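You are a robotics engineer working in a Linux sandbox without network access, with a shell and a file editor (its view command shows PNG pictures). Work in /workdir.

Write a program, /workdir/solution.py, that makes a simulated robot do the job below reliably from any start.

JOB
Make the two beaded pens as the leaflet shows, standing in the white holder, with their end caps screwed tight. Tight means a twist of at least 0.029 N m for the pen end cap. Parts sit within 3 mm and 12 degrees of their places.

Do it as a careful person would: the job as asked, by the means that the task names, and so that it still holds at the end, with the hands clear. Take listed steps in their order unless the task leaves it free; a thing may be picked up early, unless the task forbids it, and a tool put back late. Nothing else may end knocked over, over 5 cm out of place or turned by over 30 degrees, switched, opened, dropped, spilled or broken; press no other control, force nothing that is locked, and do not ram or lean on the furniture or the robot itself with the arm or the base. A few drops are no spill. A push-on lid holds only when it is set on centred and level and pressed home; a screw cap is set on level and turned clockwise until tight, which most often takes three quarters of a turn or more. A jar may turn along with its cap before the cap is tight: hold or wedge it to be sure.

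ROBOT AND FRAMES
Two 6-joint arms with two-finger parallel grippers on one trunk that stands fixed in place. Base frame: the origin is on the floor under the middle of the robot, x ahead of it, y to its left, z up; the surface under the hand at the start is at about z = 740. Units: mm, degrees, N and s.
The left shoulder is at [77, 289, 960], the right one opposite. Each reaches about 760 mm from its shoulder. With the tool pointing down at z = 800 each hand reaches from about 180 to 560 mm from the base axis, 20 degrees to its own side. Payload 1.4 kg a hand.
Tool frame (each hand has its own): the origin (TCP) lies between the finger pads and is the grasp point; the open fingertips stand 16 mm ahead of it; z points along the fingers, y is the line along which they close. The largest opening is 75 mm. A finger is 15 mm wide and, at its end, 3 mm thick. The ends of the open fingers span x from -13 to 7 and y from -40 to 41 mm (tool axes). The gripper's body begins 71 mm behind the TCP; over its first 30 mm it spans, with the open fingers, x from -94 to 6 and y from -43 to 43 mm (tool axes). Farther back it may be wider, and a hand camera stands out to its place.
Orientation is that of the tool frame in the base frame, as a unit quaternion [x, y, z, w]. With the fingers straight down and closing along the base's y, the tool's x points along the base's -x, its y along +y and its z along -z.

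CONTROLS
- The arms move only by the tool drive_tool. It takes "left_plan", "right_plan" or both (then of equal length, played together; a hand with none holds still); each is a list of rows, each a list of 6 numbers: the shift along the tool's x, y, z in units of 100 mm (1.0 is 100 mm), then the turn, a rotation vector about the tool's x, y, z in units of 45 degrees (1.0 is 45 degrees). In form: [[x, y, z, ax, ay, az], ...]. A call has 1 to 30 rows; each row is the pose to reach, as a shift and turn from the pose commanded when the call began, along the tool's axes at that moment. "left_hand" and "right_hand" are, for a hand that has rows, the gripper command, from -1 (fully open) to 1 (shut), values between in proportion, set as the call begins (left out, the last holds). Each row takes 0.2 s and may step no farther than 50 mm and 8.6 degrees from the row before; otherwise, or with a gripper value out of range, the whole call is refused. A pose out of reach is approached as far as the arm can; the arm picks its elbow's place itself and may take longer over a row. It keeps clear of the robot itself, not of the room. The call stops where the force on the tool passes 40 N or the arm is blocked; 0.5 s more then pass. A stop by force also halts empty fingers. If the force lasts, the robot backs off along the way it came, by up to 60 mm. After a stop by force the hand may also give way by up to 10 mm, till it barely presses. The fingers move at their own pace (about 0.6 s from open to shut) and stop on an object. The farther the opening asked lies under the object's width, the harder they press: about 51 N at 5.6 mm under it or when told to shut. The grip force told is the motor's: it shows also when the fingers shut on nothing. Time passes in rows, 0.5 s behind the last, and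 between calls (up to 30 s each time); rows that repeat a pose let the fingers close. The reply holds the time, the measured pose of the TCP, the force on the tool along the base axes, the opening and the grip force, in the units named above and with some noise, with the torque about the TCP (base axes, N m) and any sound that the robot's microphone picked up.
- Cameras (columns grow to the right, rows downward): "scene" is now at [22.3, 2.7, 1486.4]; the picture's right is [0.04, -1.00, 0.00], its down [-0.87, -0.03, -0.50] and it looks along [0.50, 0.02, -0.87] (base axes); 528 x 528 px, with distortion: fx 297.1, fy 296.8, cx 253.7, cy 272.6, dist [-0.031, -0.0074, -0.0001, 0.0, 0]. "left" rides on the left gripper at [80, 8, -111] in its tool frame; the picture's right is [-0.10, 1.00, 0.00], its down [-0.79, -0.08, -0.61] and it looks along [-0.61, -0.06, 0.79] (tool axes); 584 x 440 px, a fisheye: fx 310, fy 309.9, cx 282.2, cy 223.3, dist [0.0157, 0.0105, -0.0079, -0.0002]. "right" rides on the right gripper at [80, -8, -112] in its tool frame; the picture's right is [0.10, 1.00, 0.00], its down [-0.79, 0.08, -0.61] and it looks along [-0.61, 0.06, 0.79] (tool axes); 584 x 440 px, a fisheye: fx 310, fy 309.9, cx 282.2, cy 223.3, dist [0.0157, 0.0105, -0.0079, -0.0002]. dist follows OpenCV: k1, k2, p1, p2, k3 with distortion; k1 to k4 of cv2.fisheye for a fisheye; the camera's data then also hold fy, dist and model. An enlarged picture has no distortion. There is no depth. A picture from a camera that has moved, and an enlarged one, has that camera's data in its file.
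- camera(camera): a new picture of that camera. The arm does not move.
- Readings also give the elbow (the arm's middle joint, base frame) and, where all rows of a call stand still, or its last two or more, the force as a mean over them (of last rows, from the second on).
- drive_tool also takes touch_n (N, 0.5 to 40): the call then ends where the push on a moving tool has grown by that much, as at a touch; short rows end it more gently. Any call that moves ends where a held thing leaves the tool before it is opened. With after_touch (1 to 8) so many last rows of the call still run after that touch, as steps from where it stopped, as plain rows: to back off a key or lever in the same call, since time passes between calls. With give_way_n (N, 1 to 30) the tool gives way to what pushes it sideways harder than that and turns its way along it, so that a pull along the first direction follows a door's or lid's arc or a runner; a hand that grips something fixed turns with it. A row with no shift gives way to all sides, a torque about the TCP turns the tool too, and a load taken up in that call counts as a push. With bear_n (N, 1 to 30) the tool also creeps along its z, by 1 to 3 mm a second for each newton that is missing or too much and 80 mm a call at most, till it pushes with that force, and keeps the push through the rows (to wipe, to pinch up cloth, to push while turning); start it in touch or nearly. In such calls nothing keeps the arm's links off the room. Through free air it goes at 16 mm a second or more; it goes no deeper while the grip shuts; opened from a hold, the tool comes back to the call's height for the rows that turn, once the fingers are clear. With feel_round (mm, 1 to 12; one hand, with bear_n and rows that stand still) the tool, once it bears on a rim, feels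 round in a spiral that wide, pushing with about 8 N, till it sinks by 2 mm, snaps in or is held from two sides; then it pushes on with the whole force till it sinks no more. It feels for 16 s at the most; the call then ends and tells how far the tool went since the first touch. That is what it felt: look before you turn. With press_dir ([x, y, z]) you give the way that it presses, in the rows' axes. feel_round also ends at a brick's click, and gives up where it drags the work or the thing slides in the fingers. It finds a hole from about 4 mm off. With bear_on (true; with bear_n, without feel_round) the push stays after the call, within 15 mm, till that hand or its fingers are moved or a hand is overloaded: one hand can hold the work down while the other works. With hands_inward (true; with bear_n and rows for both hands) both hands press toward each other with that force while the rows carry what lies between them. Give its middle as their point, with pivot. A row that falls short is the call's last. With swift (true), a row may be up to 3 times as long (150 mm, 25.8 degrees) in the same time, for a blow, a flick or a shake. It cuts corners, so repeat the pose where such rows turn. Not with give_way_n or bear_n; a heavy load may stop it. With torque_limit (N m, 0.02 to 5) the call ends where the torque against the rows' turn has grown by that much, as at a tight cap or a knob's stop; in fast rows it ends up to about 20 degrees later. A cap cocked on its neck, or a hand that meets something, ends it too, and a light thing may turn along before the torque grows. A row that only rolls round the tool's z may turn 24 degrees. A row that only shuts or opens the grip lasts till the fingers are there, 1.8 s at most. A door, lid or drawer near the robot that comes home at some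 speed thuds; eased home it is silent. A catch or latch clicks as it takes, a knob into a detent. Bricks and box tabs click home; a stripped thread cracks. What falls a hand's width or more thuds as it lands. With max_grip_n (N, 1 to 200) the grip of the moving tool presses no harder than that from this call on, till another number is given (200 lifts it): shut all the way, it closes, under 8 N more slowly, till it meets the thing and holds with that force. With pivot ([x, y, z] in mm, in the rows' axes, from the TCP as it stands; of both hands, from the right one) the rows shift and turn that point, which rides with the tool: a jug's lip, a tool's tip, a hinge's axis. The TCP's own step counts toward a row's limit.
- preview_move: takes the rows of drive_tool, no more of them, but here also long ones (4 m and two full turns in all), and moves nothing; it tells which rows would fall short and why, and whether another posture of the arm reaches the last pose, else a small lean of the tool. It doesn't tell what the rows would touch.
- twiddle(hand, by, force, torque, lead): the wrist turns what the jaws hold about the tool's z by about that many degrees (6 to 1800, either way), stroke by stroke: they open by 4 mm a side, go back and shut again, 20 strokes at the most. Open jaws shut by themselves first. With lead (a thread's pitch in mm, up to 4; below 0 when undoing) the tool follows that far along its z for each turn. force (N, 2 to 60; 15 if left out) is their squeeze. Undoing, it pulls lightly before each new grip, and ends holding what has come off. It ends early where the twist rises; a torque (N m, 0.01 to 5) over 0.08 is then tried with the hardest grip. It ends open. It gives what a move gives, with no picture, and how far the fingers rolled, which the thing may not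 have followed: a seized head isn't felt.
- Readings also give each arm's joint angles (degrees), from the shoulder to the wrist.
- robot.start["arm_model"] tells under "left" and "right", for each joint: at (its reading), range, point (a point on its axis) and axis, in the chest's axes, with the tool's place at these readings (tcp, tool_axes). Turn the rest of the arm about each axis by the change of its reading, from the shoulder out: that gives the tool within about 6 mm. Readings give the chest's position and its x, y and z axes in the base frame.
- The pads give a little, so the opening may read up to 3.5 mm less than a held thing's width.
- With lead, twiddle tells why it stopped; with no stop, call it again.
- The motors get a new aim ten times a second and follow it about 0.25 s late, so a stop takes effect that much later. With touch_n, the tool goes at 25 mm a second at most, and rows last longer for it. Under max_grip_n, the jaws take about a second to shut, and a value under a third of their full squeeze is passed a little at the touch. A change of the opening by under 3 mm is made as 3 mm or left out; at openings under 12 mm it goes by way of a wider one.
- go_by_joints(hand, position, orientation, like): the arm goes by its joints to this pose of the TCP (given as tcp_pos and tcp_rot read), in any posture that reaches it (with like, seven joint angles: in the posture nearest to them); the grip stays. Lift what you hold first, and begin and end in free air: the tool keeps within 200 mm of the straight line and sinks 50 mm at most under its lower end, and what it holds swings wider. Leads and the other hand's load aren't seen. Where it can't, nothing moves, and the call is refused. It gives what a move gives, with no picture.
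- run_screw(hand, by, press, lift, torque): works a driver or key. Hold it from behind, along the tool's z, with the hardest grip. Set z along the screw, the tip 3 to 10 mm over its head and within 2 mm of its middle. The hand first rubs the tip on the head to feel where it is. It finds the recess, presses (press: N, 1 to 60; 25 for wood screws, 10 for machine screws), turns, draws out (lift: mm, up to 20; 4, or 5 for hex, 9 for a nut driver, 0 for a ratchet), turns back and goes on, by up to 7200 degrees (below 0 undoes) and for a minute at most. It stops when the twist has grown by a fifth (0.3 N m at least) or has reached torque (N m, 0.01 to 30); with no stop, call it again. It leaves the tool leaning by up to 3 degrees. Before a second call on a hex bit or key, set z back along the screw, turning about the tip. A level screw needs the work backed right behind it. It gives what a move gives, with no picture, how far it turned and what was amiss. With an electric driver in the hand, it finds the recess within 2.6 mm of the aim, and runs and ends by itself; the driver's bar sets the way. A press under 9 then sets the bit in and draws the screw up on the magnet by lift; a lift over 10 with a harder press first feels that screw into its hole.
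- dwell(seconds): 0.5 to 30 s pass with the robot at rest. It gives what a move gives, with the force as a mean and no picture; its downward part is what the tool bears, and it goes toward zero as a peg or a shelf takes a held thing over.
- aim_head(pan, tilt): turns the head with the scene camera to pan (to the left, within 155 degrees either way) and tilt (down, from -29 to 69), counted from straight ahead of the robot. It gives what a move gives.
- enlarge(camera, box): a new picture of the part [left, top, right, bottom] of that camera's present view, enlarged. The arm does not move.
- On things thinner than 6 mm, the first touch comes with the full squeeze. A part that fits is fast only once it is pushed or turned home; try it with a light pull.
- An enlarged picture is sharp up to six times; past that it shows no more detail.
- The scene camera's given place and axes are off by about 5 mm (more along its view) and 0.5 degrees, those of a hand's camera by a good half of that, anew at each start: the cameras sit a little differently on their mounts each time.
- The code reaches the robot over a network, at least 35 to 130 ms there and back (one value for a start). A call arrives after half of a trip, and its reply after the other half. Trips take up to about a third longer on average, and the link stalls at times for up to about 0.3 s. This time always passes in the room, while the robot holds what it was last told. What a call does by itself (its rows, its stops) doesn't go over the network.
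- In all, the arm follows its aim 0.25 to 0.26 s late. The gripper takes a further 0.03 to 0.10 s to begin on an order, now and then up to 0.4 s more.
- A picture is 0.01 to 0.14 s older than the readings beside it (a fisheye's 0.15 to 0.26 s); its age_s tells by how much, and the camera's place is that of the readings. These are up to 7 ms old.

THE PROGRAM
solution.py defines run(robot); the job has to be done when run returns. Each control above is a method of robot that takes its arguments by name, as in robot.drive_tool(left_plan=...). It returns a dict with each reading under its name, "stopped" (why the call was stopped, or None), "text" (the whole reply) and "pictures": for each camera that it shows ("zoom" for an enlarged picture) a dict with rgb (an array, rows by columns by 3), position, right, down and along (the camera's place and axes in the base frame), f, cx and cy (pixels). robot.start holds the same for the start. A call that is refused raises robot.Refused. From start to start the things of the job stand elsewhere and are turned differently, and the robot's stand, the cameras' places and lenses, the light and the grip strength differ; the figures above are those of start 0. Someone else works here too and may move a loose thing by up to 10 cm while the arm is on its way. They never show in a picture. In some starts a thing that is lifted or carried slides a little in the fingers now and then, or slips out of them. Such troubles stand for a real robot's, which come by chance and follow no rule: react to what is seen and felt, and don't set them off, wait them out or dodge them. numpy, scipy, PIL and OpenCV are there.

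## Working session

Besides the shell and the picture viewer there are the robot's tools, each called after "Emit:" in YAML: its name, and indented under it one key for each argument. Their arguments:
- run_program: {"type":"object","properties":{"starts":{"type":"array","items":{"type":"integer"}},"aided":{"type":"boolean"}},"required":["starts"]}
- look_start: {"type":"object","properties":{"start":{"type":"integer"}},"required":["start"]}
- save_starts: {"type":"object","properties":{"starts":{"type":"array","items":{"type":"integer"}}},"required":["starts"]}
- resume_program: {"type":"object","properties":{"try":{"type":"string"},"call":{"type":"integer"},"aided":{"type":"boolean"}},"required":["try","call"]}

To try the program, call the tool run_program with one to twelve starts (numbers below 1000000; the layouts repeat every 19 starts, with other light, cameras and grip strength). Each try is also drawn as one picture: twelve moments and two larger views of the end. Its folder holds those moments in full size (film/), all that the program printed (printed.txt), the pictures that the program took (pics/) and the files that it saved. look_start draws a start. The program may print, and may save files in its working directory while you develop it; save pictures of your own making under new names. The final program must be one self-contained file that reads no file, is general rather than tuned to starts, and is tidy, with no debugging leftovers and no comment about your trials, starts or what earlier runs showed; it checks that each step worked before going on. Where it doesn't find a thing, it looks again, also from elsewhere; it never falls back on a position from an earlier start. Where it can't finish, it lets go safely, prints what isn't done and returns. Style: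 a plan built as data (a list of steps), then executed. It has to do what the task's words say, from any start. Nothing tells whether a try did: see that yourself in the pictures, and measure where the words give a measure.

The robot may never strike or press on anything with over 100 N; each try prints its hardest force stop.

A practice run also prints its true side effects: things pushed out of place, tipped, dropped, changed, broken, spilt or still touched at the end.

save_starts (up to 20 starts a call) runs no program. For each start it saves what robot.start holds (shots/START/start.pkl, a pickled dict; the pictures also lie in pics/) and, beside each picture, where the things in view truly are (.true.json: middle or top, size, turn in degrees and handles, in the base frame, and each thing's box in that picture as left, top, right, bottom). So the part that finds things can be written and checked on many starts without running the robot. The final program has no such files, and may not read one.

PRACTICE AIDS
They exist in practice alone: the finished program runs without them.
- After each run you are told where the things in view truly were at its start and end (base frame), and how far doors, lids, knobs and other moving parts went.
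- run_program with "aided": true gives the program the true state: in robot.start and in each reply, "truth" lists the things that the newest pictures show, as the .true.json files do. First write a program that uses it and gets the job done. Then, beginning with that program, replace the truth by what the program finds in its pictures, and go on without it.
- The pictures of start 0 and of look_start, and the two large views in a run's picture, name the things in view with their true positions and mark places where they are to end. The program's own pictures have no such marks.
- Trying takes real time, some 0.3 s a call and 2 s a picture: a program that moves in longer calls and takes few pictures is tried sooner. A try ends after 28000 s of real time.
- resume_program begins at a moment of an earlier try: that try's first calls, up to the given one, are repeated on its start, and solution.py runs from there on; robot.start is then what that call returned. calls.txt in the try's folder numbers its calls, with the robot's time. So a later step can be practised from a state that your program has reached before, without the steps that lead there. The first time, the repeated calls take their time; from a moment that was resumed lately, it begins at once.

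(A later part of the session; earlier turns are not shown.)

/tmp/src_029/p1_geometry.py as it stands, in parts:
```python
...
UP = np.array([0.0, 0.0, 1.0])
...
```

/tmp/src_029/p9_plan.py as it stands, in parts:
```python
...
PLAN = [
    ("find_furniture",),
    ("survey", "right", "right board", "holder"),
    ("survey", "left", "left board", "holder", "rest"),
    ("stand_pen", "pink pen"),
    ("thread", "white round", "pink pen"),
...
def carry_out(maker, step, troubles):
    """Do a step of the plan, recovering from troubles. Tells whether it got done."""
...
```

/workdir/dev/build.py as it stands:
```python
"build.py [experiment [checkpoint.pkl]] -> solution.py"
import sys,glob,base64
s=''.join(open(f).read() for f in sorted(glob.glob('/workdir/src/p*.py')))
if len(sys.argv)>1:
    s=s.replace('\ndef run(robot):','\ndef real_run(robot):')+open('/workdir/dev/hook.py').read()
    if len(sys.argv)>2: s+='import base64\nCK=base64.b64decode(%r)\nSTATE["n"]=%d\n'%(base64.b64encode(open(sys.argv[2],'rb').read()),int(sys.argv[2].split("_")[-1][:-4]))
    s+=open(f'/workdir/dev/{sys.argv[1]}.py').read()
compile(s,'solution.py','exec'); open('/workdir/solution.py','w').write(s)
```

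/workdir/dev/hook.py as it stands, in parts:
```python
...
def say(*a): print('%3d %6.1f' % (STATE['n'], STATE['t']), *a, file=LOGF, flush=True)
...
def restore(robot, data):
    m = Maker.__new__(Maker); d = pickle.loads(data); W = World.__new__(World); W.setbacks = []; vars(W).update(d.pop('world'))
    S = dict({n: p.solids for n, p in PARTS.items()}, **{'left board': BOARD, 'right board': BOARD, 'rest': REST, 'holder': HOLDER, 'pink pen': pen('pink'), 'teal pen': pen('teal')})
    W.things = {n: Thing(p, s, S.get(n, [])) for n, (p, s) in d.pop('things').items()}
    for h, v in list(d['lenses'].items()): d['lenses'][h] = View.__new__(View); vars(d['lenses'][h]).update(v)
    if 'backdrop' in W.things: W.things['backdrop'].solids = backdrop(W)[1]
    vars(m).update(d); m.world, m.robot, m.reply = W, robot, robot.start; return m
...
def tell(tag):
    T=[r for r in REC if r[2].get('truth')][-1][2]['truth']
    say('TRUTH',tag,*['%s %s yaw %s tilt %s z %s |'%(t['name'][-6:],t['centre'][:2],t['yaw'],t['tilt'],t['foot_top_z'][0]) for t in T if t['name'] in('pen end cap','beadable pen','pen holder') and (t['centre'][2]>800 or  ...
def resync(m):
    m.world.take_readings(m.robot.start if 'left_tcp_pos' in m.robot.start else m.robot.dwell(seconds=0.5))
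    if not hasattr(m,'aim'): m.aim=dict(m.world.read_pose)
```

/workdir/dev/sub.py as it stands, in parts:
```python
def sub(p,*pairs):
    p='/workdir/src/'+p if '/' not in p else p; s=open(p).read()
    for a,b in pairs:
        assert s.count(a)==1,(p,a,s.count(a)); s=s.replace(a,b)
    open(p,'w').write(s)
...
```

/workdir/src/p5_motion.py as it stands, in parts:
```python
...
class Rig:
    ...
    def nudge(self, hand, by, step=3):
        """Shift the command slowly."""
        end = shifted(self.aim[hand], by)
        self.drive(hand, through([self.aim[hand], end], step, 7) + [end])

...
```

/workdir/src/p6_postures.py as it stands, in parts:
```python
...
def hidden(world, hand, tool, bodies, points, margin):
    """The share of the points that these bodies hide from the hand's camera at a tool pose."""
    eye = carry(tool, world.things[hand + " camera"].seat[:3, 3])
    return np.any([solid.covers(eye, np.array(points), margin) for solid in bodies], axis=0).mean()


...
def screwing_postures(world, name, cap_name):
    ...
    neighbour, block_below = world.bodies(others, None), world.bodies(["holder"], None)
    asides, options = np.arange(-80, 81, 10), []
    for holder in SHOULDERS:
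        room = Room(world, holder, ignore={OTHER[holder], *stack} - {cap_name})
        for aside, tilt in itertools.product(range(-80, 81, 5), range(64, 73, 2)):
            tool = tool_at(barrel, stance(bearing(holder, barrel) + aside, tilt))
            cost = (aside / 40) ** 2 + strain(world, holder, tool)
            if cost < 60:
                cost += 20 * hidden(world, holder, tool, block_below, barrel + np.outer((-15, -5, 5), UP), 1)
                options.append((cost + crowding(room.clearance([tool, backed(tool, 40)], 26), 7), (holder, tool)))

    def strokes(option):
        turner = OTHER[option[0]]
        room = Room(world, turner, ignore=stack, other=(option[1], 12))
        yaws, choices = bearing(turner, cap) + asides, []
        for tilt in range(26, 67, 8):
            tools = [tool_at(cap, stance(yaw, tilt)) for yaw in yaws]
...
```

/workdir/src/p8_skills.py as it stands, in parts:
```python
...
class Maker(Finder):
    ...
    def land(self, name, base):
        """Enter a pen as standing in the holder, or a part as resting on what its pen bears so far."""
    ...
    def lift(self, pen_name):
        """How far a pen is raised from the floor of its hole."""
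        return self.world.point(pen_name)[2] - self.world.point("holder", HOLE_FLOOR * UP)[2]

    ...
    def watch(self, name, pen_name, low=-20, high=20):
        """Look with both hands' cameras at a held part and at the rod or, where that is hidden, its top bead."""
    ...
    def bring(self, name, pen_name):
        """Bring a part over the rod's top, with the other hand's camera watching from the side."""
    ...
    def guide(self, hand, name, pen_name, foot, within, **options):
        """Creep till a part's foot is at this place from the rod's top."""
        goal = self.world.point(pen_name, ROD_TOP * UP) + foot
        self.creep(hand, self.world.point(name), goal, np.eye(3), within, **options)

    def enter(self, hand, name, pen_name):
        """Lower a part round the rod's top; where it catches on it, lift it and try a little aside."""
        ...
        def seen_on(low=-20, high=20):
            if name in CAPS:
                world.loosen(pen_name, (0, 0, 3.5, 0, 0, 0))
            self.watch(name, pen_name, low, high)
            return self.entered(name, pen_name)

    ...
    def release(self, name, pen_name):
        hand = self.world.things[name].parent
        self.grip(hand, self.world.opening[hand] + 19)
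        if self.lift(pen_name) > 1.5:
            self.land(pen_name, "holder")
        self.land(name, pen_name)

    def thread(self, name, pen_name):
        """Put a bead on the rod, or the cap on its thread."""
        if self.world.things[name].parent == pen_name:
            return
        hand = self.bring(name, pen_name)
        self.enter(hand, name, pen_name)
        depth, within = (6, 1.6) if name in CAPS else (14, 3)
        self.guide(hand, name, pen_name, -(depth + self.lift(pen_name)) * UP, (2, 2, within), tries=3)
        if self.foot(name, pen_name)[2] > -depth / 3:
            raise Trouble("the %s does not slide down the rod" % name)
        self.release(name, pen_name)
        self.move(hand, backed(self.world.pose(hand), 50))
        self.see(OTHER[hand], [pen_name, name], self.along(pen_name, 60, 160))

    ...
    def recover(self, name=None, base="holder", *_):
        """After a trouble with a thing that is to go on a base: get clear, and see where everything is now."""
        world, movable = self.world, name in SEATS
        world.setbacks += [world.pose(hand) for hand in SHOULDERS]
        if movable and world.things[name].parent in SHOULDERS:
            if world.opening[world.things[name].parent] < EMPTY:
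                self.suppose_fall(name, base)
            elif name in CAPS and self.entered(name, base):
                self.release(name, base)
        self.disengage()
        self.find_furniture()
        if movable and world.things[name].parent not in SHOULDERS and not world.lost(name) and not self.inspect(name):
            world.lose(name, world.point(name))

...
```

```bash
cd /workdir && cat > /tmp/e3.py <<'EOF'
exec(open('/workdir/dev/sub.py').read())
sub('p8_skills.py',
 ('(0, 0, 3.5, 0, 0, 0)','(0, 0, 4.5, 0, 0, 0)'),
 ('''        if self.lift(pen_name) > 1.5:
            self.land(pen_name, "holder")
        self.land(name, pen_name)
''','''        self.land(name, pen_name)
'''),
 ('''(2, 2, within), tries=3)
''','''(2, 2, within), tries=3)
        if self.lift(pen_name) > 2:
            self.land(pen_name, "holder")
            self.watch(name, pen_name, -110, 15)
'''),
 ('''                self.release(name, base)
''','''                self.release(name, base)
                self.land(base, "holder")
'''))
sub('p6_postures.py',('20 * hidden(world, holder','12 * hidden(world, holder'))
EOF
python3 /tmp/e3.py; grep -n CHECKPOINT runs/029_start113/log.txt | head -12
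cat > dev/x12.py <<'EOF'
def main(robot):
    m=restore(robot,CK); W=m.world; resync(m); name,pn='left cap','pink pen'
    hand=m.bring(name,pn); m.enter(hand,name,pn)
    m.guide(hand,name,pn,-6*UP,(2,2,1.6),tries=3); say('NOW CLINGING')
    m.bring=lambda *a: hand
    m.nudge(hand,6*UP)
    m.thread(name,pn); del m.bring
    tell('end')
    for step in PLAN[9:11]: print(step,carry_out(m,step,(Trouble,)))
EOF
```

```text
14:  9    7.0 CHECKPOINT find_furniture
23: 13   16.6 CHECKPOINT survey right right board holder
36: 20   29.4 CHECKPOINT survey left left board holder rest
80: 51   69.7 CHECKPOINT stand_pen pink pen
129: 78  108.7 CHECKPOINT thread white round pink pen
196:118  155.7 CHECKPOINT thread beige faceted pink pen
245:144  192.0 CHECKPOINT thread yellow flower pink pen
298:177  233.5 CHECKPOINT thread pink round pink pen
356:212  279.2 CHECKPOINT thread left cap pink pen
576:386  562.6 CHECKPOINT tighten left cap pink pen
622:420  610.6 CHECKPOINT stand_pen teal pen
695:462  657.9 CHECKPOINT thread purple round teal pen
```

```bash
cd /workdir && sed -i 's/for step in PLAN\[9:11\]:.*/m.withdraw()/' dev/x12.py && python3 dev/build.py x12 runs/029_start113/ck_177.pkl
```

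```text
(no output)
```

Emit:
resume_program:
  try: "runs/029_start113"
  call: 177
  aided: true

```text
start 113: the program ran to its end; ended at 300 s after 50 calls; force stops 0; side effects: none; picture: runs/032_start113/film.png
truly, at the start (base frame, mm): pen holder middle [547.0, 96.0, 760.0], turned -102.0 degrees; beadable pen middle [377.0, 101.0, 764.0], turned -89.0 degrees; round bead middle [543.0, 328.0, 769.0], turned -69.0 degrees; faceted bead middle [457.0, -214.0, 769.0], turned -86.0 degrees; flower bead middle [506.0, 256.0, 774.0], turned -69.0 degrees; round bead middle [510.0, -100.0, 769.0], turned -86.0 degrees; beadable pen middle [421.0, 102.0, 764.0], turned -89.0 degrees; round bead middle [517.0, -209.0, 769.0], turned -86.0 degrees; star bead middle [450.0, -104.0, 774.0], turned -86.0 degrees; faceted bead middle [562.0, 277.0, 769.0], turned -69.0 degrees; round bead middle [467.0, 358.0, 769.0], turned -69.0 degrees; pen end cap middle [487.0, 307.0, 769.0], turned -69.0 degrees; pen end cap middle [513.0, -155.0, 769.0], turned -86.0 degrees; pen rest middle [399.0, 105.0, 752.0], turned -89.0 degrees; pin board middle [515.0, 317.0, 754.0], turned -69.0 degrees; cube bead middle [523.0, 379.0, 768.0], turned -69.0 degrees
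truly, at the end (base frame, mm): pen holder middle [547.0, 96.0, 760.0], turned -102.0 degrees; beadable pen middle [555.0, 135.0, 822.0], turned -18.0 degrees; round bead middle [555.0, 136.0, 833.0], turned -96.0 degrees; faceted bead middle [555.0, 135.0, 847.0], turned -77.0 degrees; flower bead middle [555.0, 136.0, 866.0], turned -28.0 degrees; round bead middle [555.0, 135.0, 885.0], turned -70.0 degrees; beadable pen middle [421.0, 102.0, 764.0], turned -163.0 degrees; round bead middle [517.0, -209.0, 769.0], turned -86.0 degrees; star bead middle [450.0, -104.0, 774.0], turned -86.0 degrees; faceted bead middle [562.0, 277.0, 769.0], turned -69.0 degrees; round bead middle [467.0, 358.0, 769.0], turned -69.0 degrees; pen end cap middle [555.0, 135.0, 900.0], turned -97.0 degrees; pen end cap middle [513.0, -155.0, 769.0], turned -86.0 degrees; cube bead middle [523.0, 379.0, 768.0], turned -69.0 degrees; pin board middle [514.0, 317.0, 754.0], turned -69.0 degrees; heart bead middle [453.0, -159.0, 774.0], turned -86.0 degrees
```

```bash
cd /workdir; awk '$1>=190' runs/032_start113/log.txt | cut -c1-170
```

```text
190  261.5 play right 20  at [517.1  58.4 953. ] err [ 1.74 -1.66  2.12] 0.2 F [-1.1, 0.1, -0.3] w 31.9 0.1  
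192  261.5    fit right pink round OK 0.93 [-0.32  0.14  0.69  0.01 -0.14  0.91]
192  261.5    fit right pink pen OK 0.85 [ 0.65  0.02  0.09  0.04 -0.07  0.01]
192  261.5    fit right left cap OK 1.00 [-1.36  0.15  0.67 -0.17 -0.96  0.12]
192  261.5       held left cap true-belief [ 6.7 -1.4 -0.7] tilt true 1 belief 1
192  261.5    fit left pink pen OK 0.88 [-1.84 -4.14 -0.19 -0.99  0.53 -0.01]
192  261.5    fit left left cap OK 0.96 [-0.36 -0.06 -0.47  0.02 -0.33  0.01]
192  261.5       held left cap true-belief [ 7.1 -1.6 -0.6] tilt true 1 belief 1
192  261.5 WATCHED [ 1.37  2.03 15.76] lean 1.0 lift 0.1
192  261.5 == enter left left cap pink pen
193  263.9 play left 5  at [543.8 140.5 919.7] err [ 0.4   2.52 -0.33] 0.3 F [-0.4, 0.3, 0.5] w 10.6 19.4  
194  264.9 play left 2  at [543.5 139.8 919.5] err [-0.57  3.61 -0.53] 0.4 F [-3.6, 0.7, -0.9] w 10.6 20.0  
195  265.9 play left 2  at [545.3 137.6 920.7] err [0.18 2.51 0.77] 0.1 F [-2.0, 1.1, 0.0] w 10.6 19.2  
196  267.0 play left 2  at [545.4 137.8 920.8] err [1.22 1.61 0.87] 0.0 F [-0.1, -0.1, -0.3] w 10.6 19.7  
197  268.0 play left 2  at [545.3 137.8 920.7] err [2.16 0.67 0.77] 0.1 F [-0.2, -0.2, 0.3] w 10.6 19.9  
199  268.0    fit right pink round OK 0.96 [-0.21 -0.34  0.16  0.14  0.    0.89]
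199  268.0    fit right pink pen OK 1.00 [-0.04  0.14  0.21 -0.05 -0.02 -0.02]
199  268.0    fit right left cap OK 0.83 [ 0.04 -0.08 -0.38  0.48  1.32 -0.08]
199  268.0       held left cap true-belief [ 6.7 -1.2 -0. ] tilt true 1 belief 0
199  268.0    fit left pink pen OK 0.84 [-0.08  0.14 -0.11 -0.04  0.01  0.02]
199  268.0    fit left left cap OK 0.90 [-0.47  0.18  0.42  0.04 -0.23  0.01]
199  268.0       held left cap true-belief [ 6.8 -1.4 -0.1] tilt true 1 belief 1
199  268.0 WATCHED [ 0.95 -1.06  5.14] lean 0.6 lift 0.2
200  269.8 play left 2  at [543.8 138.4 917.3] err [ 1.42  0.41 -2.13] 0.4 F [0.5, -0.7, -0.1] w 10.6 20.2  
202  269.8    fit right pink round OK 0.98 [-0.2  -0.19  0.05 -0.01  0.02  0.73]
202  269.8    fit right pink pen OK 1.00 [-0.03  0.04  0.31 -0.   -0.02 -0.02]
202  269.8    fit right left cap OK 1.00 [-0.24 -0.02 -0.04  0.45  0.53 -0.07]
202  269.8       held left cap true-belief [ 6.8 -2.1 -0.9] tilt true 1 belief 1
202  269.8    fit left pink pen OK 0.92 [ 0.02  0.01 -0.    0.01  0.05  0.  ]
202  269.8    fit left left cap OK 0.93 [-0.25  0.01  0.16  0.02 -0.23  0.01]
202  269.8       held left cap true-belief [ 6.9 -2.  -0.9] tilt true 1 belief 1
202  269.8 WATCHED [-1.11 -0.34  1.86] lean 1.0 lift 0.3
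203  271.5 play left 2  at [542.9 138.6 916.8] err [-0.39  1.01 -5.17] 0.7 F [0.3, 0.5, -1.6] w 10.6 19.9  
204  272.7 play left 3  at [545.9 137.7 925.3] err [0.84 0.52 0.49] 0.1 F [-0.9, 1.0, 0.2] w 10.6 19.8  
205  274.0 play left 3  at [543.7 137.8 918.7] err [ 0.26  0.16 -0.6 ] 0.3 F [2.8, -1.2, 0.4] w 10.6 20.0  
207  274.0    fit right pink round OK 0.99 [-0.16 -0.11  0.04 -0.02 -0.02  0.39]
207  274.0    fit right pink pen OK 1.00 [-0.05  0.04  0.12  0.   -0.02 -0.02]
207  274.0    fit right left cap OK 0.90 [-0.02  0.04 -0.14  0.49  0.53 -0.09]
207  274.0       held left cap true-belief [ 6.5 -2.4 -0.5] tilt true 1 belief 1
207  274.0    fit left pink pen OK 0.95 [ 0.54  0.05 -0.24 -0.01  0.09  0.01]
207  274.0    fit left left cap OK 1.00 [-0.2   0.04  0.14  0.01 -0.19  0.01]
207  274.0       held left cap true-belief [ 6.7 -1.8 -0.6] tilt true 1 belief 1
207  274.0 WATCHED [-0.86 -0.51  3.6 ] lean 1.3 lift 0.3
208  276.4 play left 5  at [545.3 137.4 913.5] err [1.1  0.46 3.4 ] 0.1 F [-0.5, -0.7, -0.2] w 10.6 20.4  
209  277.6 play left 3  at [545.7 137.8 909.9] err [2.52 0.04 3.74] 0.4 F [0.9, 0.0, 1.1] w 10.6 20.4  
211  277.6    fit right pink round OK 0.92 [ 0.32 -0.94 -0.03 -0.03 -0.04  0.09]
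211  277.6    fit right pink pen OK 0.67 [-0.54  1.05  0.    0.41  0.08 -0.06]
211  277.6    fit right left cap OK 0.95 [-1.11 -0.25  0.32  0.13  0.18 -0.05]
211  277.6       held left cap true-belief [ 7.4 -2.1 -0.4] tilt true 1 belief 1
211  277.6    fit left pink pen OK 0.75 [-2.2   1.24 -0.18  0.4   1.04  0.63]
211  277.6    fit left left cap OK 0.96 [ 0.44 -0.03 -0.06 -0.04  0.22  0.  ]
211  277.6       held left cap true-belief [ 7.4 -1.8 -0.5] tilt true 1 belief 2
211  277.6 WATCHED [ 0.24 -0.56 -4.32] lean 2.0 lift 0.1
212  279.6 play left 2  at [546.5 137.3 910.1] err [ 4.12 -0.26  5.42] 0.8 F [1.6, 0.1, 2.5] w 10.6 20.3  
213  280.7 play left 2  at [545.  137.  910.2] err [ 4.71 -0.56  6.87] 1.1 F [1.1, -1.0, 2.2] w 10.6 20.1  
213  280.7 NOW CLINGING
214  282.1 play left 4  at [543.9 137.3 910.6] err [ 3.61 -0.36  1.27] 0.8 F [-0.3, -0.3, -1.1] w 10.6 20.6  
214  282.1 == thread left cap pink pen
214  282.1 == enter left left cap pink pen
215  283.5 play left 4  at [543.4 137.6 916.1] err [ 2.55 -0.79 -2.  ] 0.4 F [-0.4, -0.4, -0.6] w 10.6 20.4  
216  284.7 play left 3  at [544.3 138.7 921.6] err [ 2.33 -0.2   0.26] 0.3 F [-0.7, 1.6, -1.3] w 10.6 19.9  
218  284.7    fit right pink round OK 0.76 [-0.38  0.59 11.28 -0.02 -0.09  0.27]
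218  284.7    fit right pink pen OK 0.62 [-0.13  0.04  0.01  0.01 -0.01 -0.02]
218  284.7    fit right left cap OK 0.95 [ 0.57  0.05 -0.48  0.36  0.34 -0.08]
218  284.7       held left cap true-belief [ 6.6 -2.5 -0.6] tilt true 1 belief 2
218  284.7    fit left pink pen OK 0.77 [-0.28 -0.11 -0.23 -0.07  0.42  0.09]
218  284.7    fit left left cap OK 0.94 [ 0.4  -0.03 -0.   -0.05  0.2   0.01]
218  284.7       held left cap true-belief [ 6.8 -1.9 -0.7] tilt true 1 belief 2
218  284.7 WATCHED [-0.11 -0.48 -4.3 ] lean 2.3 lift 11.3
219  287.3 play left 5  at [544.2 137.1 913.3] err [ 1.93 -1.    3.66] 0.4 F [-0.1, 0.2, -0.1] w 10.6 19.6  
220  288.5 play left 3  at [545.3 137.4 910. ] err [ 3.03 -1.72  4.98] 0.7 F [-0.3, -1.1, 0.2] w 10.6 20.7  
220  288.5 == land pink pen holder
222  288.5    fit right pink round OK 0.92 [ 0.18 -0.77  0.21  0.28  0.06 -0.04]
222  288.5    fit right pink pen OK 0.90 [ 0.26 -0.02 -0.3   0.09  0.09  0.01]
222  288.5    fit right left cap OK 0.93 [ 0.04 -0.06  0.29 -0.07 -0.2   0.01]
222  288.5       held left cap true-belief [ 6.8 -1.7 -0.3] tilt true 1 belief 2
222  288.5    fit left pink pen OK 0.91 [ 3.19 -0.36 -0.46 -0.22 -1.    0.12]
222  288.5    fit left left cap OK 0.89 [ 0.16 -0.04 -0.    0.01  0.06 -0.01]
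222  288.5       held left cap true-belief [ 7.  -0.8 -0.4] tilt true 1 belief 1
222  288.5 WATCHED [ 0.12 -1.02 -4.34] lean 1.4 lift 0.0
222  288.5 == release left cap pink pen
223  290.4 play left 1 {'max_grip_n': 200, 'left_hand': 0.21} at [543.3 137.8 906.4] err [ 1.23 -0.72  1.08] 0.2 F [0.4, -0.1, 0.4] w 29.5 0.0  
223  290.4 == land left cap pink pen
224  291.6 play left 3  at [522.6 147.5 947.8] err [ 2.42 -3.47 -0.9 ] 0.2 F [1.8, -1.0, -0.4] w 29.5 0.0  
225  291.6    fit right pink pen OK 0.92 [ 0.62  0.18  0.23 -0.08 -0.    0.01]
225  291.6    fit right left cap OK 1.00 [-0.28 -0.48  0.79  1.43 -0.58 -1.61]
225  291.6 TRUTH end holder [547.0, 96.0] yaw -102.0 tilt 0 z 740.0 | le pen [555.0, 135.0] yaw -18.0 tilt 0 z 746.0 | nd cap [555.0, 135.0] yaw -97.0 tilt 0 z 893.0 |
225  291.6 == withdraw
225  291.6 == park left
226  295.0 play left 12  at [ 357.5  343.2 1069.9] err [ 0.62  0.44 -0.04] 0.4 F [-0.4, -0.2, 0.0] w 29.5 0.1  
226  295.0 == park right
227  299.7 play right 20  at [ 358.3 -340.5 1069.6] err [ 1.93  0.92 -1.12] 0.7 F [0.3, 0.7, 0.2] w 31.9 0.1  
```

```bash
cd /workdir && python3 dev/build.py x8 && rm -rf /tmp/src_033 && cp -r src /tmp/src_033
```

```text
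(no output)
```

Emit:
run_program:
  starts: [114,115,116,117,118,119,120,121,125,126,127,131]

```text
start 114: the program ran to its end; ended at 1139 s after 781 calls; force stops 0; side effects: none; picture: runs/033_start114/film.png
truly, at the start (base frame, mm): pen holder middle [479.0, 38.0, 760.0], turned 88.0 degrees; beadable pen middle [352.0, 37.0, 764.0], turned -94.0 degrees; round bead middle [499.0, 277.0, 769.0], turned -68.0 degrees; faceted bead middle [363.0, -255.0, 769.0], turned -79.0 degrees; flower bead middle [464.0, 204.0, 774.0], turned -68.0 degrees; round bead middle [401.0, -136.0, 769.0], turned -79.0 degrees; beadable pen middle [395.0, 34.0, 764.0], turned -94.0 degrees; round bead middle [422.0, -244.0, 769.0], turned -79.0 degrees; star bead middle [342.0, -147.0, 774.0], turned -79.0 degrees; faceted bead middle [520.0, 226.0, 769.0], turned -68.0 degrees; round bead middle [423.0, 305.0, 769.0], turned -68.0 degrees; pen end cap middle [443.0, 254.0, 769.0], turned -68.0 degrees; pen end cap middle [412.0, -190.0, 769.0], turned -79.0 degrees; heart bead middle [353.0, -201.0, 774.0], turned -79.0 degrees; pin board middle [382.0, -196.0, 754.0], turned -79.0 degrees; pen rest middle [374.0, 39.0, 752.0], turned -94.0 degrees
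truly, at the end (base frame, mm): pen holder middle [479.0, 38.0, 760.0], turned 88.0 degrees; beadable pen middle [481.0, 77.0, 822.0], turned -43.0 degrees; round bead middle [482.0, 76.0, 833.0], turned -98.0 degrees; faceted bead middle [481.0, 76.0, 847.0], turned -5.0 degrees; flower bead middle [481.0, 76.0, 866.0], turned -37.0 degrees; round bead middle [482.0, 75.0, 885.0], turned -47.0 degrees; beadable pen middle [478.0, -2.0, 822.0], turned -46.0 degrees; round bead middle [478.0, -2.0, 833.0], turned -54.0 degrees; star bead middle [478.0, -2.0, 852.0], turned -144.0 degrees; faceted bead middle [478.0, -2.0, 871.0], turned -125.0 degrees; round bead middle [478.0, -2.0, 885.0], turned -126.0 degrees; pen end cap middle [482.0, 75.0, 898.0], turned 167.0 degrees; pen end cap middle [478.0, -2.0, 898.0], turned 180.0 degrees; heart bead middle [352.0, -202.0, 774.0], turned -79.0 degrees; cube bead middle [478.0, 328.0, 768.0], turned -68.0 degrees; pin board middle [382.0, -196.0, 754.0], turned -79.0 degrees
Both pens are made.

start 115: the program ran to its end; ended at 983 s after 658 calls; force stops 0; side effects: none; picture: runs/033_start115/film.png
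truly, at the start (base frame, mm): pen holder middle [485.0, 76.0, 760.0], turned -110.0 degrees; beadable pen middle [335.0, 71.0, 764.0], turned -96.0 degrees; round bead middle [470.0, 308.0, 769.0], turned -87.0 degrees; faceted bead middle [372.0, -216.0, 769.0], turned -69.0 degrees; flower bead middle [413.0, 251.0, 774.0], turned -87.0 degrees; round bead middle [389.0, -92.0, 769.0], turned -69.0 degrees; beadable pen middle [379.0, 67.0, 764.0], turned -96.0 degrees; round bead middle [428.0, -194.0, 769.0], turned -69.0 degrees; star bead middle [333.0, -113.0, 774.0], turned -69.0 degrees; faceted bead middle [473.0, 253.0, 769.0], turned -87.0 degrees; round bead middle [407.0, 360.0, 769.0], turned -87.0 degrees; pen end cap middle [410.0, 305.0, 769.0], turned -87.0 degrees; pen end cap middle [408.0, -143.0, 769.0], turned -69.0 degrees; heart bead middle [352.0, -164.0, 774.0], turned -69.0 degrees; pin board middle [380.0, -154.0, 754.0], turned -69.0 degrees; pen rest middle [357.0, 72.0, 752.0], turned -96.0 degrees
truly, at the end (base frame, mm): pen holder middle [485.0, 76.0, 760.0], turned -110.0 degrees; beadable pen middle [499.0, 113.0, 822.0], turned -37.0 degrees; round bead middle [500.0, 113.0, 833.0], turned -125.0 degrees; faceted bead middle [500.0, 113.0, 847.0], turned -29.0 degrees; flower bead middle [500.0, 113.0, 866.0], turned -34.0 degrees; round bead middle [500.0, 112.0, 885.0], turned -50.0 degrees; beadable pen middle [472.0, 39.0, 822.0], turned -50.0 degrees; round bead middle [473.0, 39.0, 833.0], turned -47.0 degrees; star bead middle [474.0, 39.0, 852.0], turned -132.0 degrees; faceted bead middle [474.0, 39.0, 871.0], turned -110.0 degrees; round bead middle [474.0, 39.0, 885.0], turned -141.0 degrees; pen end cap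 middle [500.0, 111.0, 898.0], turned 130.0 degrees; pen end cap middle [474.0, 40.0, 898.0], turned -132.0 degrees; heart bead middle [352.0, -165.0, 774.0], turned -69.0 degrees; cube bead middle [466.0, 363.0, 768.0], turned -87.0 degrees; pin board middle [439.0, 307.0, 754.0], turned -87.0 degrees
Both pens are made.

start 116: the program ran to its end; ended at 1095 s after 722 calls; force stops 0; side effects: none; picture: runs/033_start116/film.png
truly, at the start (base frame, mm): pen holder middle [488.0, 78.0, 760.0], turned 78.0 degrees; beadable pen middle [344.0, 128.0, 764.0], turned -83.0 degrees; round bead middle [537.0, 310.0, 769.0], turned -69.0 degrees; faceted bead middle [376.0, -201.0, 769.0], turned -120.0 degrees; flower bead middle [500.0, 238.0, 774.0], turned -69.0 degrees; round bead middle [483.0, -136.0, 769.0], turned -120.0 degrees; beadable pen middle [387.0, 133.0, 764.0], turned -83.0 degrees; round bead middle [428.0, -231.0, 769.0], turned -120.0 degrees; star bead middle [431.0, -106.0, 774.0], turned -120.0 degrees; faceted bead middle [557.0, 258.0, 769.0], turned -69.0 degrees; round bead middle [462.0, 340.0, 769.0], turned -69.0 degrees; pen end cap middle [481.0, 289.0, 769.0], turned -69.0 degrees; pen end cap middle [455.0, -183.0, 769.0], turned -120.0 degrees; pen rest middle [365.0, 134.0, 752.0], turned -83.0 degrees; pin board middle [509.0, 299.0, 754.0], turned -69.0 degrees; short divider middle [390.0, -620.0, 764.0], turned -90.0 degrees
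truly, at the end (base frame, mm): pen holder middle [489.0, 77.0, 760.0], turned 78.0 degrees; beadable pen middle [497.0, 116.0, 822.0], turned -22.0 degrees; round bead middle [498.0, 117.0, 833.0], turned -104.0 degrees; faceted bead middle [498.0, 117.0, 847.0], turned -72.0 degrees; flower bead middle [497.0, 117.0, 866.0], turned -23.0 degrees; round bead middle [497.0, 116.0, 885.0], turned -84.0 degrees; beadable pen middle [481.0, 38.0, 822.0], turned -45.0 degrees; round bead middle [481.0, 38.0, 833.0], turned -84.0 degrees; star bead middle [481.0, 37.0, 852.0], turned -130.0 degrees; faceted bead middle [480.0, 37.0, 871.0], turned -111.0 degrees; round bead middle [480.0, 37.0, 885.0], turned -113.0 degrees; pen end cap middle [497.0, 116.0, 899.0], turned -175.0 degrees; pen end cap middle [480.0, 37.0, 898.0], turned -171.0 degrees; cube bead middle [517.0, 361.0, 768.0], turned -70.0 degrees; heart bead middle [403.0, -154.0, 774.0], turned -121.0 degrees; pin board middle [509.0, 300.0, 754.0], turned -69.0 degrees
Both pens are made.

start 117: the program ran to its end; ended at 1028 s after 719 calls; force stops 0; side effects: none; picture: runs/033_start117/film.png
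truly, at the start (base frame, mm): pen holder middle [518.0, 49.0, 760.0], turned -111.0 degrees; beadable pen middle [347.0, 62.0, 764.0], turned -99.0 degrees; round bead middle [438.0, 278.0, 769.0], turned -77.0 degrees; faceted bead middle [359.0, -258.0, 769.0], turned -80.0 degrees; flower bead middle [392.0, 212.0, 774.0], turned -77.0 degrees; round bead middle [398.0, -139.0, 769.0], turned -80.0 degrees; beadable pen middle [391.0, 55.0, 764.0], turned -99.0 degrees; round bead middle [418.0, -247.0, 769.0], turned -80.0 degrees; star bead middle [339.0, -150.0, 774.0], turned -80.0 degrees; faceted bead middle [450.0, 225.0, 769.0], turned -77.0 degrees; round bead middle [367.0, 318.0, 769.0], turned -77.0 degrees; pen end cap middle [379.0, 265.0, 769.0], turned -77.0 degrees; pen end cap middle [408.0, -193.0, 769.0], turned -80.0 degrees; heart bead middle [349.0, -204.0, 774.0], turned -80.0 degrees; pen rest middle [370.0, 62.0, 752.0], turned -99.0 degrees; pin board middle [378.0, -198.0, 754.0], turned -80.0 degrees
truly, at the end (base frame, mm): pen holder middle [518.0, 49.0, 760.0], turned -111.0 degrees; beadable pen middle [533.0, 86.0, 822.0], turned -38.0 degrees; round bead middle [533.0, 86.0, 833.0], turned -103.0 degrees; faceted bead middle [533.0, 86.0, 847.0], turned -23.0 degrees; flower bead middle [532.0, 87.0, 866.0], turned -39.0 degrees; round bead middle [532.0, 86.0, 885.0], turned -59.0 degrees; beadable pen middle [503.0, 11.0, 822.0], turned -46.0 degrees; round bead middle [503.0, 11.0, 833.0], turned -46.0 degrees; star bead middle [503.0, 11.0, 852.0], turned -136.0 degrees; faceted bead middle [502.0, 11.0, 871.0], turned -113.0 degrees; round bead middle [502.0, 11.0, 885.0], turned -124.0 degrees; pen end cap middle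 [533.0, 86.0, 899.0], turned -177.0 degrees; pen end cap middle [503.0, 10.0, 899.0], turned -145.0 degrees; cube bead middle [425.0, 332.0, 768.0], turned -77.0 degrees; heart bead middle [349.0, -204.0, 774.0], turned -80.0 degrees; pin board middle [409.0, 272.0, 754.0], turned -77.0 degrees
Both pens are made.

start 118: the program ran to its end; ended at 1091 s after 766 calls; force stops 0; side effects: none; picture: runs/033_start118/film.png
truly, at the start (base frame, mm): pen holder middle [544.0, -31.0, 760.0], turned 109.0 degrees; beadable pen middle [362.0, -42.0, 764.0], turned -86.0 degrees; round bead middle [522.0, 186.0, 769.0], turned -95.0 degrees; faceted bead middle [534.0, -331.0, 769.0], turned -84.0 degrees; flower bead middle [458.0, 137.0, 774.0], turned -95.0 degrees; round bead middle [582.0, -215.0, 769.0], turned -84.0 degrees; beadable pen middle [406.0, -39.0, 764.0], turned -86.0 degrees; round bead middle [594.0, -325.0, 769.0], turned -84.0 degrees; star bead middle [522.0, -222.0, 774.0], turned -84.0 degrees; faceted bead middle [517.0, 131.0, 769.0], turned -95.0 degrees; round bead middle [467.0, 246.0, 769.0], turned -95.0 degrees; pen end cap middle [462.0, 191.0, 769.0], turned -95.0 degrees; pen end cap middle [588.0, -270.0, 769.0], turned -84.0 degrees; heart bead middle [528.0, -277.0, 774.0], turned -84.0 degrees; pen rest middle [383.0, -38.0, 752.0], turned -86.0 degrees; pin board middle [558.0, -273.0, 754.0], turned -84.0 degrees
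truly, at the end (base frame, mm): pen holder middle [544.0, -31.0, 760.0], turned 109.0 degrees; beadable pen middle [532.0, 7.0, 822.0], turned 46.0 degrees; round bead middle [532.0, 7.0, 833.0], turned -111.0 degrees; faceted bead middle [531.0, 7.0, 847.0], turned -24.0 degrees; flower bead middle [531.0, 7.0, 866.0], turned -44.0 degrees; round bead middle [531.0, 7.0, 885.0], turned -47.0 degrees; beadable pen middle [557.0, -69.0, 822.0], turned 45.0 degrees; round bead middle [557.0, -69.0, 833.0], turned -45.0 degrees; star bead middle [557.0, -70.0, 852.0], turned -144.0 degrees; faceted bead middle [557.0, -70.0, 871.0], turned -115.0 degrees; round bead middle [479.0, 197.0, 763.0], turned 149.0 degrees; pen end cap middle [531.0, 7.0, 899.0], turned 168.0 degrees; pen end cap middle [588.0, -270.0, 769.0], turned -84.0 degrees; heart bead middle [528.0, -277.0, 774.0], turned -84.0 degrees; cube bead middle [528.0, 249.0, 768.0], turned -96.0 degrees; pin board middle [493.0, 198.0, 754.0], turned -96.0 degrees
thread / green round / teal pen: the green round slipped out
thread / green round / teal pen: the fingers don't come round the green round
thread / green round / teal pen: the fingers don't come round the green round
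thread / green round / teal pen: the fingers don't come round the green round
thread / green round / teal pen: the fingers don't come round the green round
thread / green round / teal pen: the fingers don't come round the green round
Not done: thread / green round / teal pen; thread / right cap / teal pen; tighten / right cap / teal pen; withdraw

start 119: the program ran to its end; ended at 1103 s after 793 calls; force stops 0; side effects: none; picture: runs/033_start119/film.png
truly, at the start (base frame, mm): pen holder middle [509.0, 40.0, 760.0], turned 113.0 degrees; beadable pen middle [356.0, -1.0, 764.0], turned -101.0 degrees; round bead middle [534.0, 322.0, 769.0], turned -91.0 degrees; faceted bead middle [455.0, -262.0, 769.0], turned -89.0 degrees; flower bead middle [473.0, 268.0, 774.0], turned -91.0 degrees; round bead middle [512.0, -150.0, 769.0], turned -89.0 degrees; beadable pen middle [399.0, -9.0, 764.0], turned -101.0 degrees; round bead middle [515.0, -260.0, 769.0], turned -89.0 degrees; star bead middle [452.0, -152.0, 774.0], turned -89.0 degrees; faceted bead middle [533.0, 267.0, 769.0], turned -91.0 degrees; round bead middle [475.0, 378.0, 769.0], turned -91.0 degrees; pen end cap middle [474.0, 323.0, 769.0], turned -91.0 degrees; pen end cap middle [513.0, -205.0, 769.0], turned -89.0 degrees; pen rest middle [378.0, -2.0, 752.0], turned -101.0 degrees; heart bead middle [453.0, -207.0, 774.0], turned -89.0 degrees; pin board middle [483.0, -206.0, 754.0], turned -89.0 degrees
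truly, at the end (base frame, mm): pen holder middle [509.0, 40.0, 760.0], turned 113.0 degrees; beadable pen middle [494.0, 75.0, 822.0], turned -38.0 degrees; round bead middle [494.0, 74.0, 833.0], turned -125.0 degrees; faceted bead middle [494.0, 74.0, 847.0], turned -67.0 degrees; flower bead middle [494.0, 74.0, 866.0], turned -31.0 degrees; round bead middle [494.0, 73.0, 885.0], turned -54.0 degrees; beadable pen middle [525.0, 4.0, 822.0], turned -46.0 degrees; round bead middle [525.0, 4.0, 833.0], turned -41.0 degrees; star bead middle [525.0, 4.0, 852.0], turned -150.0 degrees; faceted bead middle [525.0, 4.0, 871.0], turned -113.0 degrees; round bead middle [524.0, 4.0, 885.0], turned -149.0 degrees; pen end cap middle [494.0, 72.0, 898.0], turned 173.0 degrees; pen end cap middle [525.0, 4.0, 898.0], turned -169.0 degrees; heart bead middle [452.0, -207.0, 774.0], turned -89.0 degrees; cube bead middle [534.0, 377.0, 768.0], turned -91.0 degrees; pin board middle [503.0, 323.0, 754.0], turned -91.0 degrees
Both pens are made.

start 120: the program ran to its end; ended at 1068 s after 715 calls; force stops 0; side effects: none; picture: runs/033_start120/film.png
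truly, at the start (base frame, mm): pen holder middle [517.0, 18.0, 760.0], turned 133.0 degrees; beadable pen middle [322.0, 70.0, 764.0], turned -150.0 degrees; faceted bead middle [317.0, -117.0, 769.0], turned -138.0 degrees; round bead middle [439.0, -89.0, 769.0], turned -138.0 degrees; beadable pen middle [344.0, 32.0, 764.0], turned -150.0 degrees; round bead middle [357.0, -162.0, 769.0], turned -138.0 degrees; star bead middle [399.0, -44.0, 774.0], turned -138.0 degrees; pen end cap middle [398.0, -126.0, 769.0], turned -138.0 degrees; heart bead middle [358.0, -81.0, 774.0], turned -138.0 degrees; pin board middle [378.0, -103.0, 754.0], turned -138.0 degrees; capsule leaflet middle [404.0, -361.0, 873.0], turned 45.0 degrees; pen rest middle [336.0, 52.0, 752.0], turned -150.0 degrees
truly, at the end (base frame, mm): pen holder middle [517.0, 18.0, 760.0], turned 133.0 degrees; beadable pen middle [489.0, 46.0, 822.0], turned -22.0 degrees; round bead middle [490.0, 45.0, 833.0], turned -167.0 degrees; faceted bead middle [490.0, 45.0, 847.0], turned -129.0 degrees; flower bead middle [490.0, 44.0, 866.0], turned 140.0 degrees; round bead middle [489.0, 44.0, 885.0], turned -114.0 degrees; beadable pen middle [545.0, -13.0, 822.0], turned 14.0 degrees; round bead middle [544.0, -13.0, 833.0], turned -112.0 degrees; star bead middle [545.0, -13.0, 852.0], turned -148.0 degrees; faceted bead middle [545.0, -13.0, 871.0], turned -157.0 degrees; round bead middle [545.0, -14.0, 885.0], turned 177.0 degrees; pen end cap middle [489.0, 44.0, 898.0], turned 129.0 degrees; pen end cap middle [545.0, -14.0, 898.0], turned 160.0 degrees; capsule leaflet middle [404.0, -361.0, 873.0], turned 45.0 degrees; heart bead middle [357.0, -81.0, 774.0], turned -139.0 degrees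; pin board middle [377.0, -104.0, 754.0], turned -139.0 degrees
Both pens are made.

start 121: the program ran to its end; ended at 1339 s after 894 calls; force stops 0; side effects: none; picture: runs/033_start121/film.png
truly, at the start (base frame, mm): pen holder middle [564.0, 39.0, 760.0], turned -75.0 degrees; beadable pen middle [384.0, 36.0, 764.0], turned -73.0 degrees; round bead middle [580.0, 326.0, 769.0], turned -68.0 degrees; faceted bead middle [450.0, -205.0, 769.0], turned -112.0 degrees; flower bead middle [544.0, 253.0, 774.0], turned -68.0 degrees; round bead middle [546.0, -125.0, 769.0], turned -112.0 degrees; beadable pen middle [426.0, 49.0, 764.0], turned -73.0 degrees; round bead middle [505.0, -227.0, 769.0], turned -112.0 degrees; star bead middle [490.0, -103.0, 774.0], turned -112.0 degrees; faceted bead middle [600.0, 275.0, 769.0], turned -68.0 degrees; round bead middle [504.0, 355.0, 769.0], turned -68.0 degrees; pen end cap middle [524.0, 304.0, 769.0], turned -68.0 degrees; pen end cap middle [526.0, -176.0, 769.0], turned -112.0 degrees; short divider middle [440.0, -670.0, 764.0], turned -90.0 degrees; long divider middle [480.0, -670.0, 764.0], turned -90.0 degrees; cube bead middle [560.0, 377.0, 768.0], turned -68.0 degrees
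truly, at the end (base frame, mm): pen holder middle [564.0, 39.0, 760.0], turned -75.0 degrees; beadable pen middle [556.0, 78.0, 822.0], turned 47.0 degrees; round bead middle [557.0, 78.0, 833.0], turned -106.0 degrees; faceted bead middle [557.0, 78.0, 847.0], turned -75.0 degrees; flower bead middle [558.0, 79.0, 866.0], turned -40.0 degrees; round bead middle [559.0, 78.0, 885.0], turned -108.0 degrees; beadable pen middle [574.0, 1.0, 822.0], turned 31.0 degrees; round bead middle [574.0, 1.0, 833.0], turned -74.0 degrees; star bead middle [574.0, 1.0, 852.0], turned -149.0 degrees; faceted bead middle [574.0, 1.0, 871.0], turned -106.0 degrees; round bead middle [575.0, 0.0, 885.0], turned -115.0 degrees; pen end cap middle [559.0, 78.0, 898.0], turned 176.0 degrees; pen end cap middle [574.0, 0.0, 898.0], turned -174.0 degrees; pin board middle [551.0, 316.0, 754.0], turned -68.0 degrees; heart bead middle [469.0, -155.0, 774.0], turned -112.0 degrees; pin board middle [497.0, -166.0, 754.0], turned -112.0 degrees
tighten / right cap / teal pen: the fingers missed the right cap
Both pens are made.

start 125: the program ran to its end; ended at 1638 s after 1050 calls; force stops 0; side effects: none; picture: runs/033_start125/film.png
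truly, at the start (base frame, mm): pen holder middle [447.0, 63.0, 760.0], turned -81.0 degrees; beadable pen middle [280.0, 39.0, 764.0], turned -76.0 degrees; round bead middle [478.0, 321.0, 769.0], turned -93.0 degrees; faceted bead middle [369.0, -211.0, 769.0], turned -106.0 degrees; flower bead middle [416.0, 270.0, 774.0], turned -93.0 degrees; round bead middle [457.0, -122.0, 769.0], turned -106.0 degrees; beadable pen middle [322.0, 50.0, 764.0], turned -76.0 degrees; round bead middle [427.0, -228.0, 769.0], turned -106.0 degrees; star bead middle [400.0, -105.0, 774.0], turned -106.0 degrees; faceted bead middle [476.0, 266.0, 769.0], turned -93.0 degrees; round bead middle [421.0, 379.0, 769.0], turned -93.0 degrees; pen end cap middle [418.0, 324.0, 769.0], turned -93.0 degrees; pen end cap middle [442.0, -175.0, 769.0], turned -106.0 degrees; heart bead middle [384.0, -158.0, 774.0], turned -106.0 degrees; pin board middle [413.0, -166.0, 754.0], turned -106.0 degrees; pen rest middle [300.0, 47.0, 752.0], turned -76.0 degrees
truly, at the end (base frame, mm): pen holder middle [448.0, 62.0, 760.0], turned -81.0 degrees; beadable pen middle [442.0, 100.0, 822.0], turned -49.0 degrees; round bead middle [443.0, 100.0, 833.0], turned -141.0 degrees; faceted bead middle [443.0, 100.0, 847.0], turned -64.0 degrees; flower bead middle [443.0, 100.0, 866.0], turned -39.0 degrees; round bead middle [444.0, 99.0, 885.0], turned -70.0 degrees; beadable pen middle [455.0, 24.0, 822.0], turned -36.0 degrees; round bead middle [455.0, 25.0, 833.0], turned -81.0 degrees; star bead middle [455.0, 25.0, 852.0], turned -171.0 degrees; faceted bead middle [456.0, 26.0, 871.0], turned -38.0 degrees; round bead middle [456.0, 26.0, 885.0], turned -127.0 degrees; pen end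 cap middle [444.0, 99.0, 898.0], turned 150.0 degrees; pen end cap middle [427.0, -79.0, 746.0], turned -78.0 degrees; cube bead middle [480.0, 377.0, 768.0], turned -93.0 degrees; pin board middle [448.0, 324.0, 754.0], turned -93.0 degrees; heart bead middle [384.0, -158.0, 774.0], turned -106.0 degrees
tighten / right cap / teal pen: the right cap is not where it was
tighten / right cap / teal pen: the right cap is not where it was
tighten / right cap / teal pen: the right cap is not where it was
tighten / right cap / teal pen: the right cap is not where it was
tighten / right cap / teal pen: the right cap is not where it was
tighten / right cap / teal pen: no posture for the right cap
Not done: tighten / right cap / teal pen; withdraw

start 126: the program ran to its end; ended at 946 s after 643 calls; force stops 0; side effects: none; picture: runs/033_start126/film.png
truly, at the start (base frame, mm): pen holder middle [496.0, 100.0, 760.0], turned -79.0 degrees; beadable pen middle [313.0, 32.0, 764.0], turned -89.0 degrees; round bead middle [438.0, 300.0, 769.0], turned -73.0 degrees; faceted bead middle [349.0, -218.0, 769.0], turned -83.0 degrees; flower bead middle [397.0, 230.0, 774.0], turned -73.0 degrees; round bead middle [394.0, -102.0, 769.0], turned -83.0 degrees; beadable pen middle [357.0, 33.0, 764.0], turned -89.0 degrees; round bead middle [408.0, -211.0, 769.0], turned -83.0 degrees; star bead middle [335.0, -109.0, 774.0], turned -83.0 degrees; faceted bead middle [455.0, 248.0, 769.0], turned -73.0 degrees; round bead middle [365.0, 335.0, 769.0], turned -73.0 degrees; pen end cap middle [381.0, 282.0, 769.0], turned -73.0 degrees; pen end cap middle [401.0, -156.0, 769.0], turned -83.0 degrees; heart bead middle [342.0, -164.0, 774.0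], turned -83.0 degrees; pin board middle [372.0, -160.0, 754.0], turned -83.0 degrees; pen rest middle [335.0, 36.0, 752.0], turned -89.0 degrees
truly, at the end (base frame, mm): pen holder middle [496.0, 99.0, 760.0], turned -79.0 degrees; beadable pen middle [488.0, 139.0, 822.0], turned -43.0 degrees; round bead middle [488.0, 139.0, 833.0], turned -113.0 degrees; faceted bead middle [488.0, 139.0, 847.0], turned -51.0 degrees; flower bead middle [487.0, 139.0, 866.0], turned -45.0 degrees; round bead middle [488.0, 139.0, 885.0], turned -65.0 degrees; beadable pen middle [503.0, 60.0, 822.0], turned -47.0 degrees; round bead middle [503.0, 59.0, 833.0], turned -48.0 degrees; star bead middle [502.0, 60.0, 852.0], turned -137.0 degrees; faceted bead middle [502.0, 59.0, 871.0], turned -107.0 degrees; round bead middle [503.0, 60.0, 885.0], turned -112.0 degrees; pen end cap middle [488.0, 139.0, 898.0], turned 170.0 degrees; pen end cap middle [503.0, 59.0, 899.0], turned -137.0 degrees; cube bead middle [422.0, 353.0, 768.0], turned -73.0 degrees; pin board middle [409.0, 291.0, 754.0], turned -73.0 degrees; heart bead middle [342.0, -165.0, 774.0], turned -82.0 degrees
Both pens are made.

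start 127: the program ran to its end; ended at 1132 s after 769 calls; force stops 0; side effects: none; picture: runs/033_start127/film.png
truly, at the start (base frame, mm): pen holder middle [554.0, 18.0, 760.0], turned -56.0 degrees; beadable pen middle [396.0, -14.0, 764.0], turned -92.0 degrees; round bead middle [529.0, 233.0, 769.0], turned -105.0 degrees; faceted bead middle [491.0, -305.0, 769.0], turned -97.0 degrees; flower bead middle [457.0, 195.0, 774.0], turned -105.0 degrees; round bead middle [564.0, -202.0, 769.0], turned -97.0 degrees; beadable pen middle [440.0, -16.0, 764.0], turned -92.0 degrees; round bead middle [551.0, -312.0, 769.0], turned -97.0 degrees; star bead middle [504.0, -195.0, 774.0], turned -97.0 degrees; faceted bead middle [515.0, 179.0, 769.0], turned -105.0 degrees; round bead middle [485.0, 301.0, 769.0], turned -105.0 degrees; pen end cap middle [471.0, 248.0, 769.0], turned -105.0 degrees; pen end cap middle [557.0, -257.0, 769.0], turned -97.0 degrees; short divider middle [440.0, -720.0, 764.0], turned -90.0 degrees; cube bead middle [543.0, 286.0, 768.0], turned -105.0 degrees; pin board middle [500.0, 240.0, 754.0], turned -105.0 degrees
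truly, at the end (base frame, mm): pen holder middle [555.0, 19.0, 760.0], turned -56.0 degrees; beadable pen middle [533.0, 50.0, 822.0], turned -54.0 degrees; round bead middle [533.0, 49.0, 833.0], turned -144.0 degrees; faceted bead middle [532.0, 49.0, 847.0], turned -78.0 degrees; flower bead middle [532.0, 49.0, 866.0], turned -45.0 degrees; round bead middle [532.0, 48.0, 885.0], turned -70.0 degrees; beadable pen middle [577.0, -15.0, 822.0], turned -40.0 degrees; round bead middle [576.0, -15.0, 833.0], turned -65.0 degrees; star bead middle [577.0, -15.0, 852.0], turned -145.0 degrees; faceted bead middle [577.0, -15.0, 871.0], turned -115.0 degrees; round bead middle [577.0, -14.0, 885.0], turned -153.0 degrees; pen end cap middle [532.0, 47.0, 898.0], turned 132.0 degrees; pen end cap middle [576.0, -15.0, 899.0], turned -140.0 degrees; heart bead middle [497.0, -251.0, 774.0], turned -97.0 degrees; cube bead middle [542.0, 286.0, 768.0], turned -105.0 degrees; pin board middle [499.0, 240.0, 754.0], turned -105.0 degrees
Both pens are made.

start 131: the program ran to its end; ended at 1044 s after 709 calls; force stops 0; side effects: none; picture: runs/033_start131/film.png
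truly, at the start (base frame, mm): pen holder middle [520.0, 76.0, 760.0], turned 100.0 degrees; beadable pen middle [328.0, 59.0, 764.0], turned -106.0 degrees; round bead middle [447.0, 293.0, 769.0], turned -65.0 degrees; faceted bead middle [379.0, -202.0, 769.0], turned -110.0 degrees; flower bead middle [415.0, 218.0, 774.0], turned -65.0 degrees; round bead middle [473.0, -120.0, 769.0], turned -110.0 degrees; beadable pen middle [370.0, 47.0, 764.0], turned -106.0 degrees; round bead middle [435.0, -223.0, 769.0], turned -110.0 degrees; star bead middle [417.0, -99.0, 774.0], turned -110.0 degrees; faceted bead middle [470.0, 243.0, 769.0], turned -65.0 degrees; round bead middle [369.0, 317.0, 769.0], turned -65.0 degrees; pen end cap middle [392.0, 267.0, 769.0], turned -65.0 degrees; pen end cap middle [454.0, -172.0, 769.0], turned -110.0 degrees; heart bead middle [398.0, -151.0, 774.0], turned -110.0 degrees; pin board middle [426.0, -161.0, 754.0], turned -110.0 degrees; pen rest middle [350.0, 56.0, 752.0], turned -106.0 degrees
truly, at the end (base frame, mm): pen holder middle [521.0, 76.0, 760.0], turned 100.0 degrees; beadable pen middle [514.0, 115.0, 822.0], turned -30.0 degrees; round bead middle [513.0, 115.0, 833.0], turned -100.0 degrees; faceted bead middle [513.0, 116.0, 847.0], turned -75.0 degrees; flower bead middle [513.0, 116.0, 866.0], turned -35.0 degrees; round bead middle [513.0, 116.0, 885.0], turned -76.0 degrees; beadable pen middle [529.0, 37.0, 822.0], turned -38.0 degrees; round bead middle [530.0, 37.0, 833.0], turned -73.0 degrees; star bead middle [530.0, 36.0, 852.0], turned -138.0 degrees; faceted bead middle [530.0, 37.0, 871.0], turned -108.0 degrees; round bead middle [530.0, 36.0, 885.0], turned -111.0 degrees; pen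 end cap middle [514.0, 115.0, 898.0], turned 174.0 degrees; pen end cap middle [531.0, 36.0, 898.0], turned -162.0 degrees; cube bead middle [423.0, 343.0, 768.0], turned -65.0 degrees; pin board middle [419.0, 280.0, 754.0], turned -65.0 degrees; heart bead middle [398.0, -151.0, 774.0], turned -110.0 degrees
Both pens are made.
```

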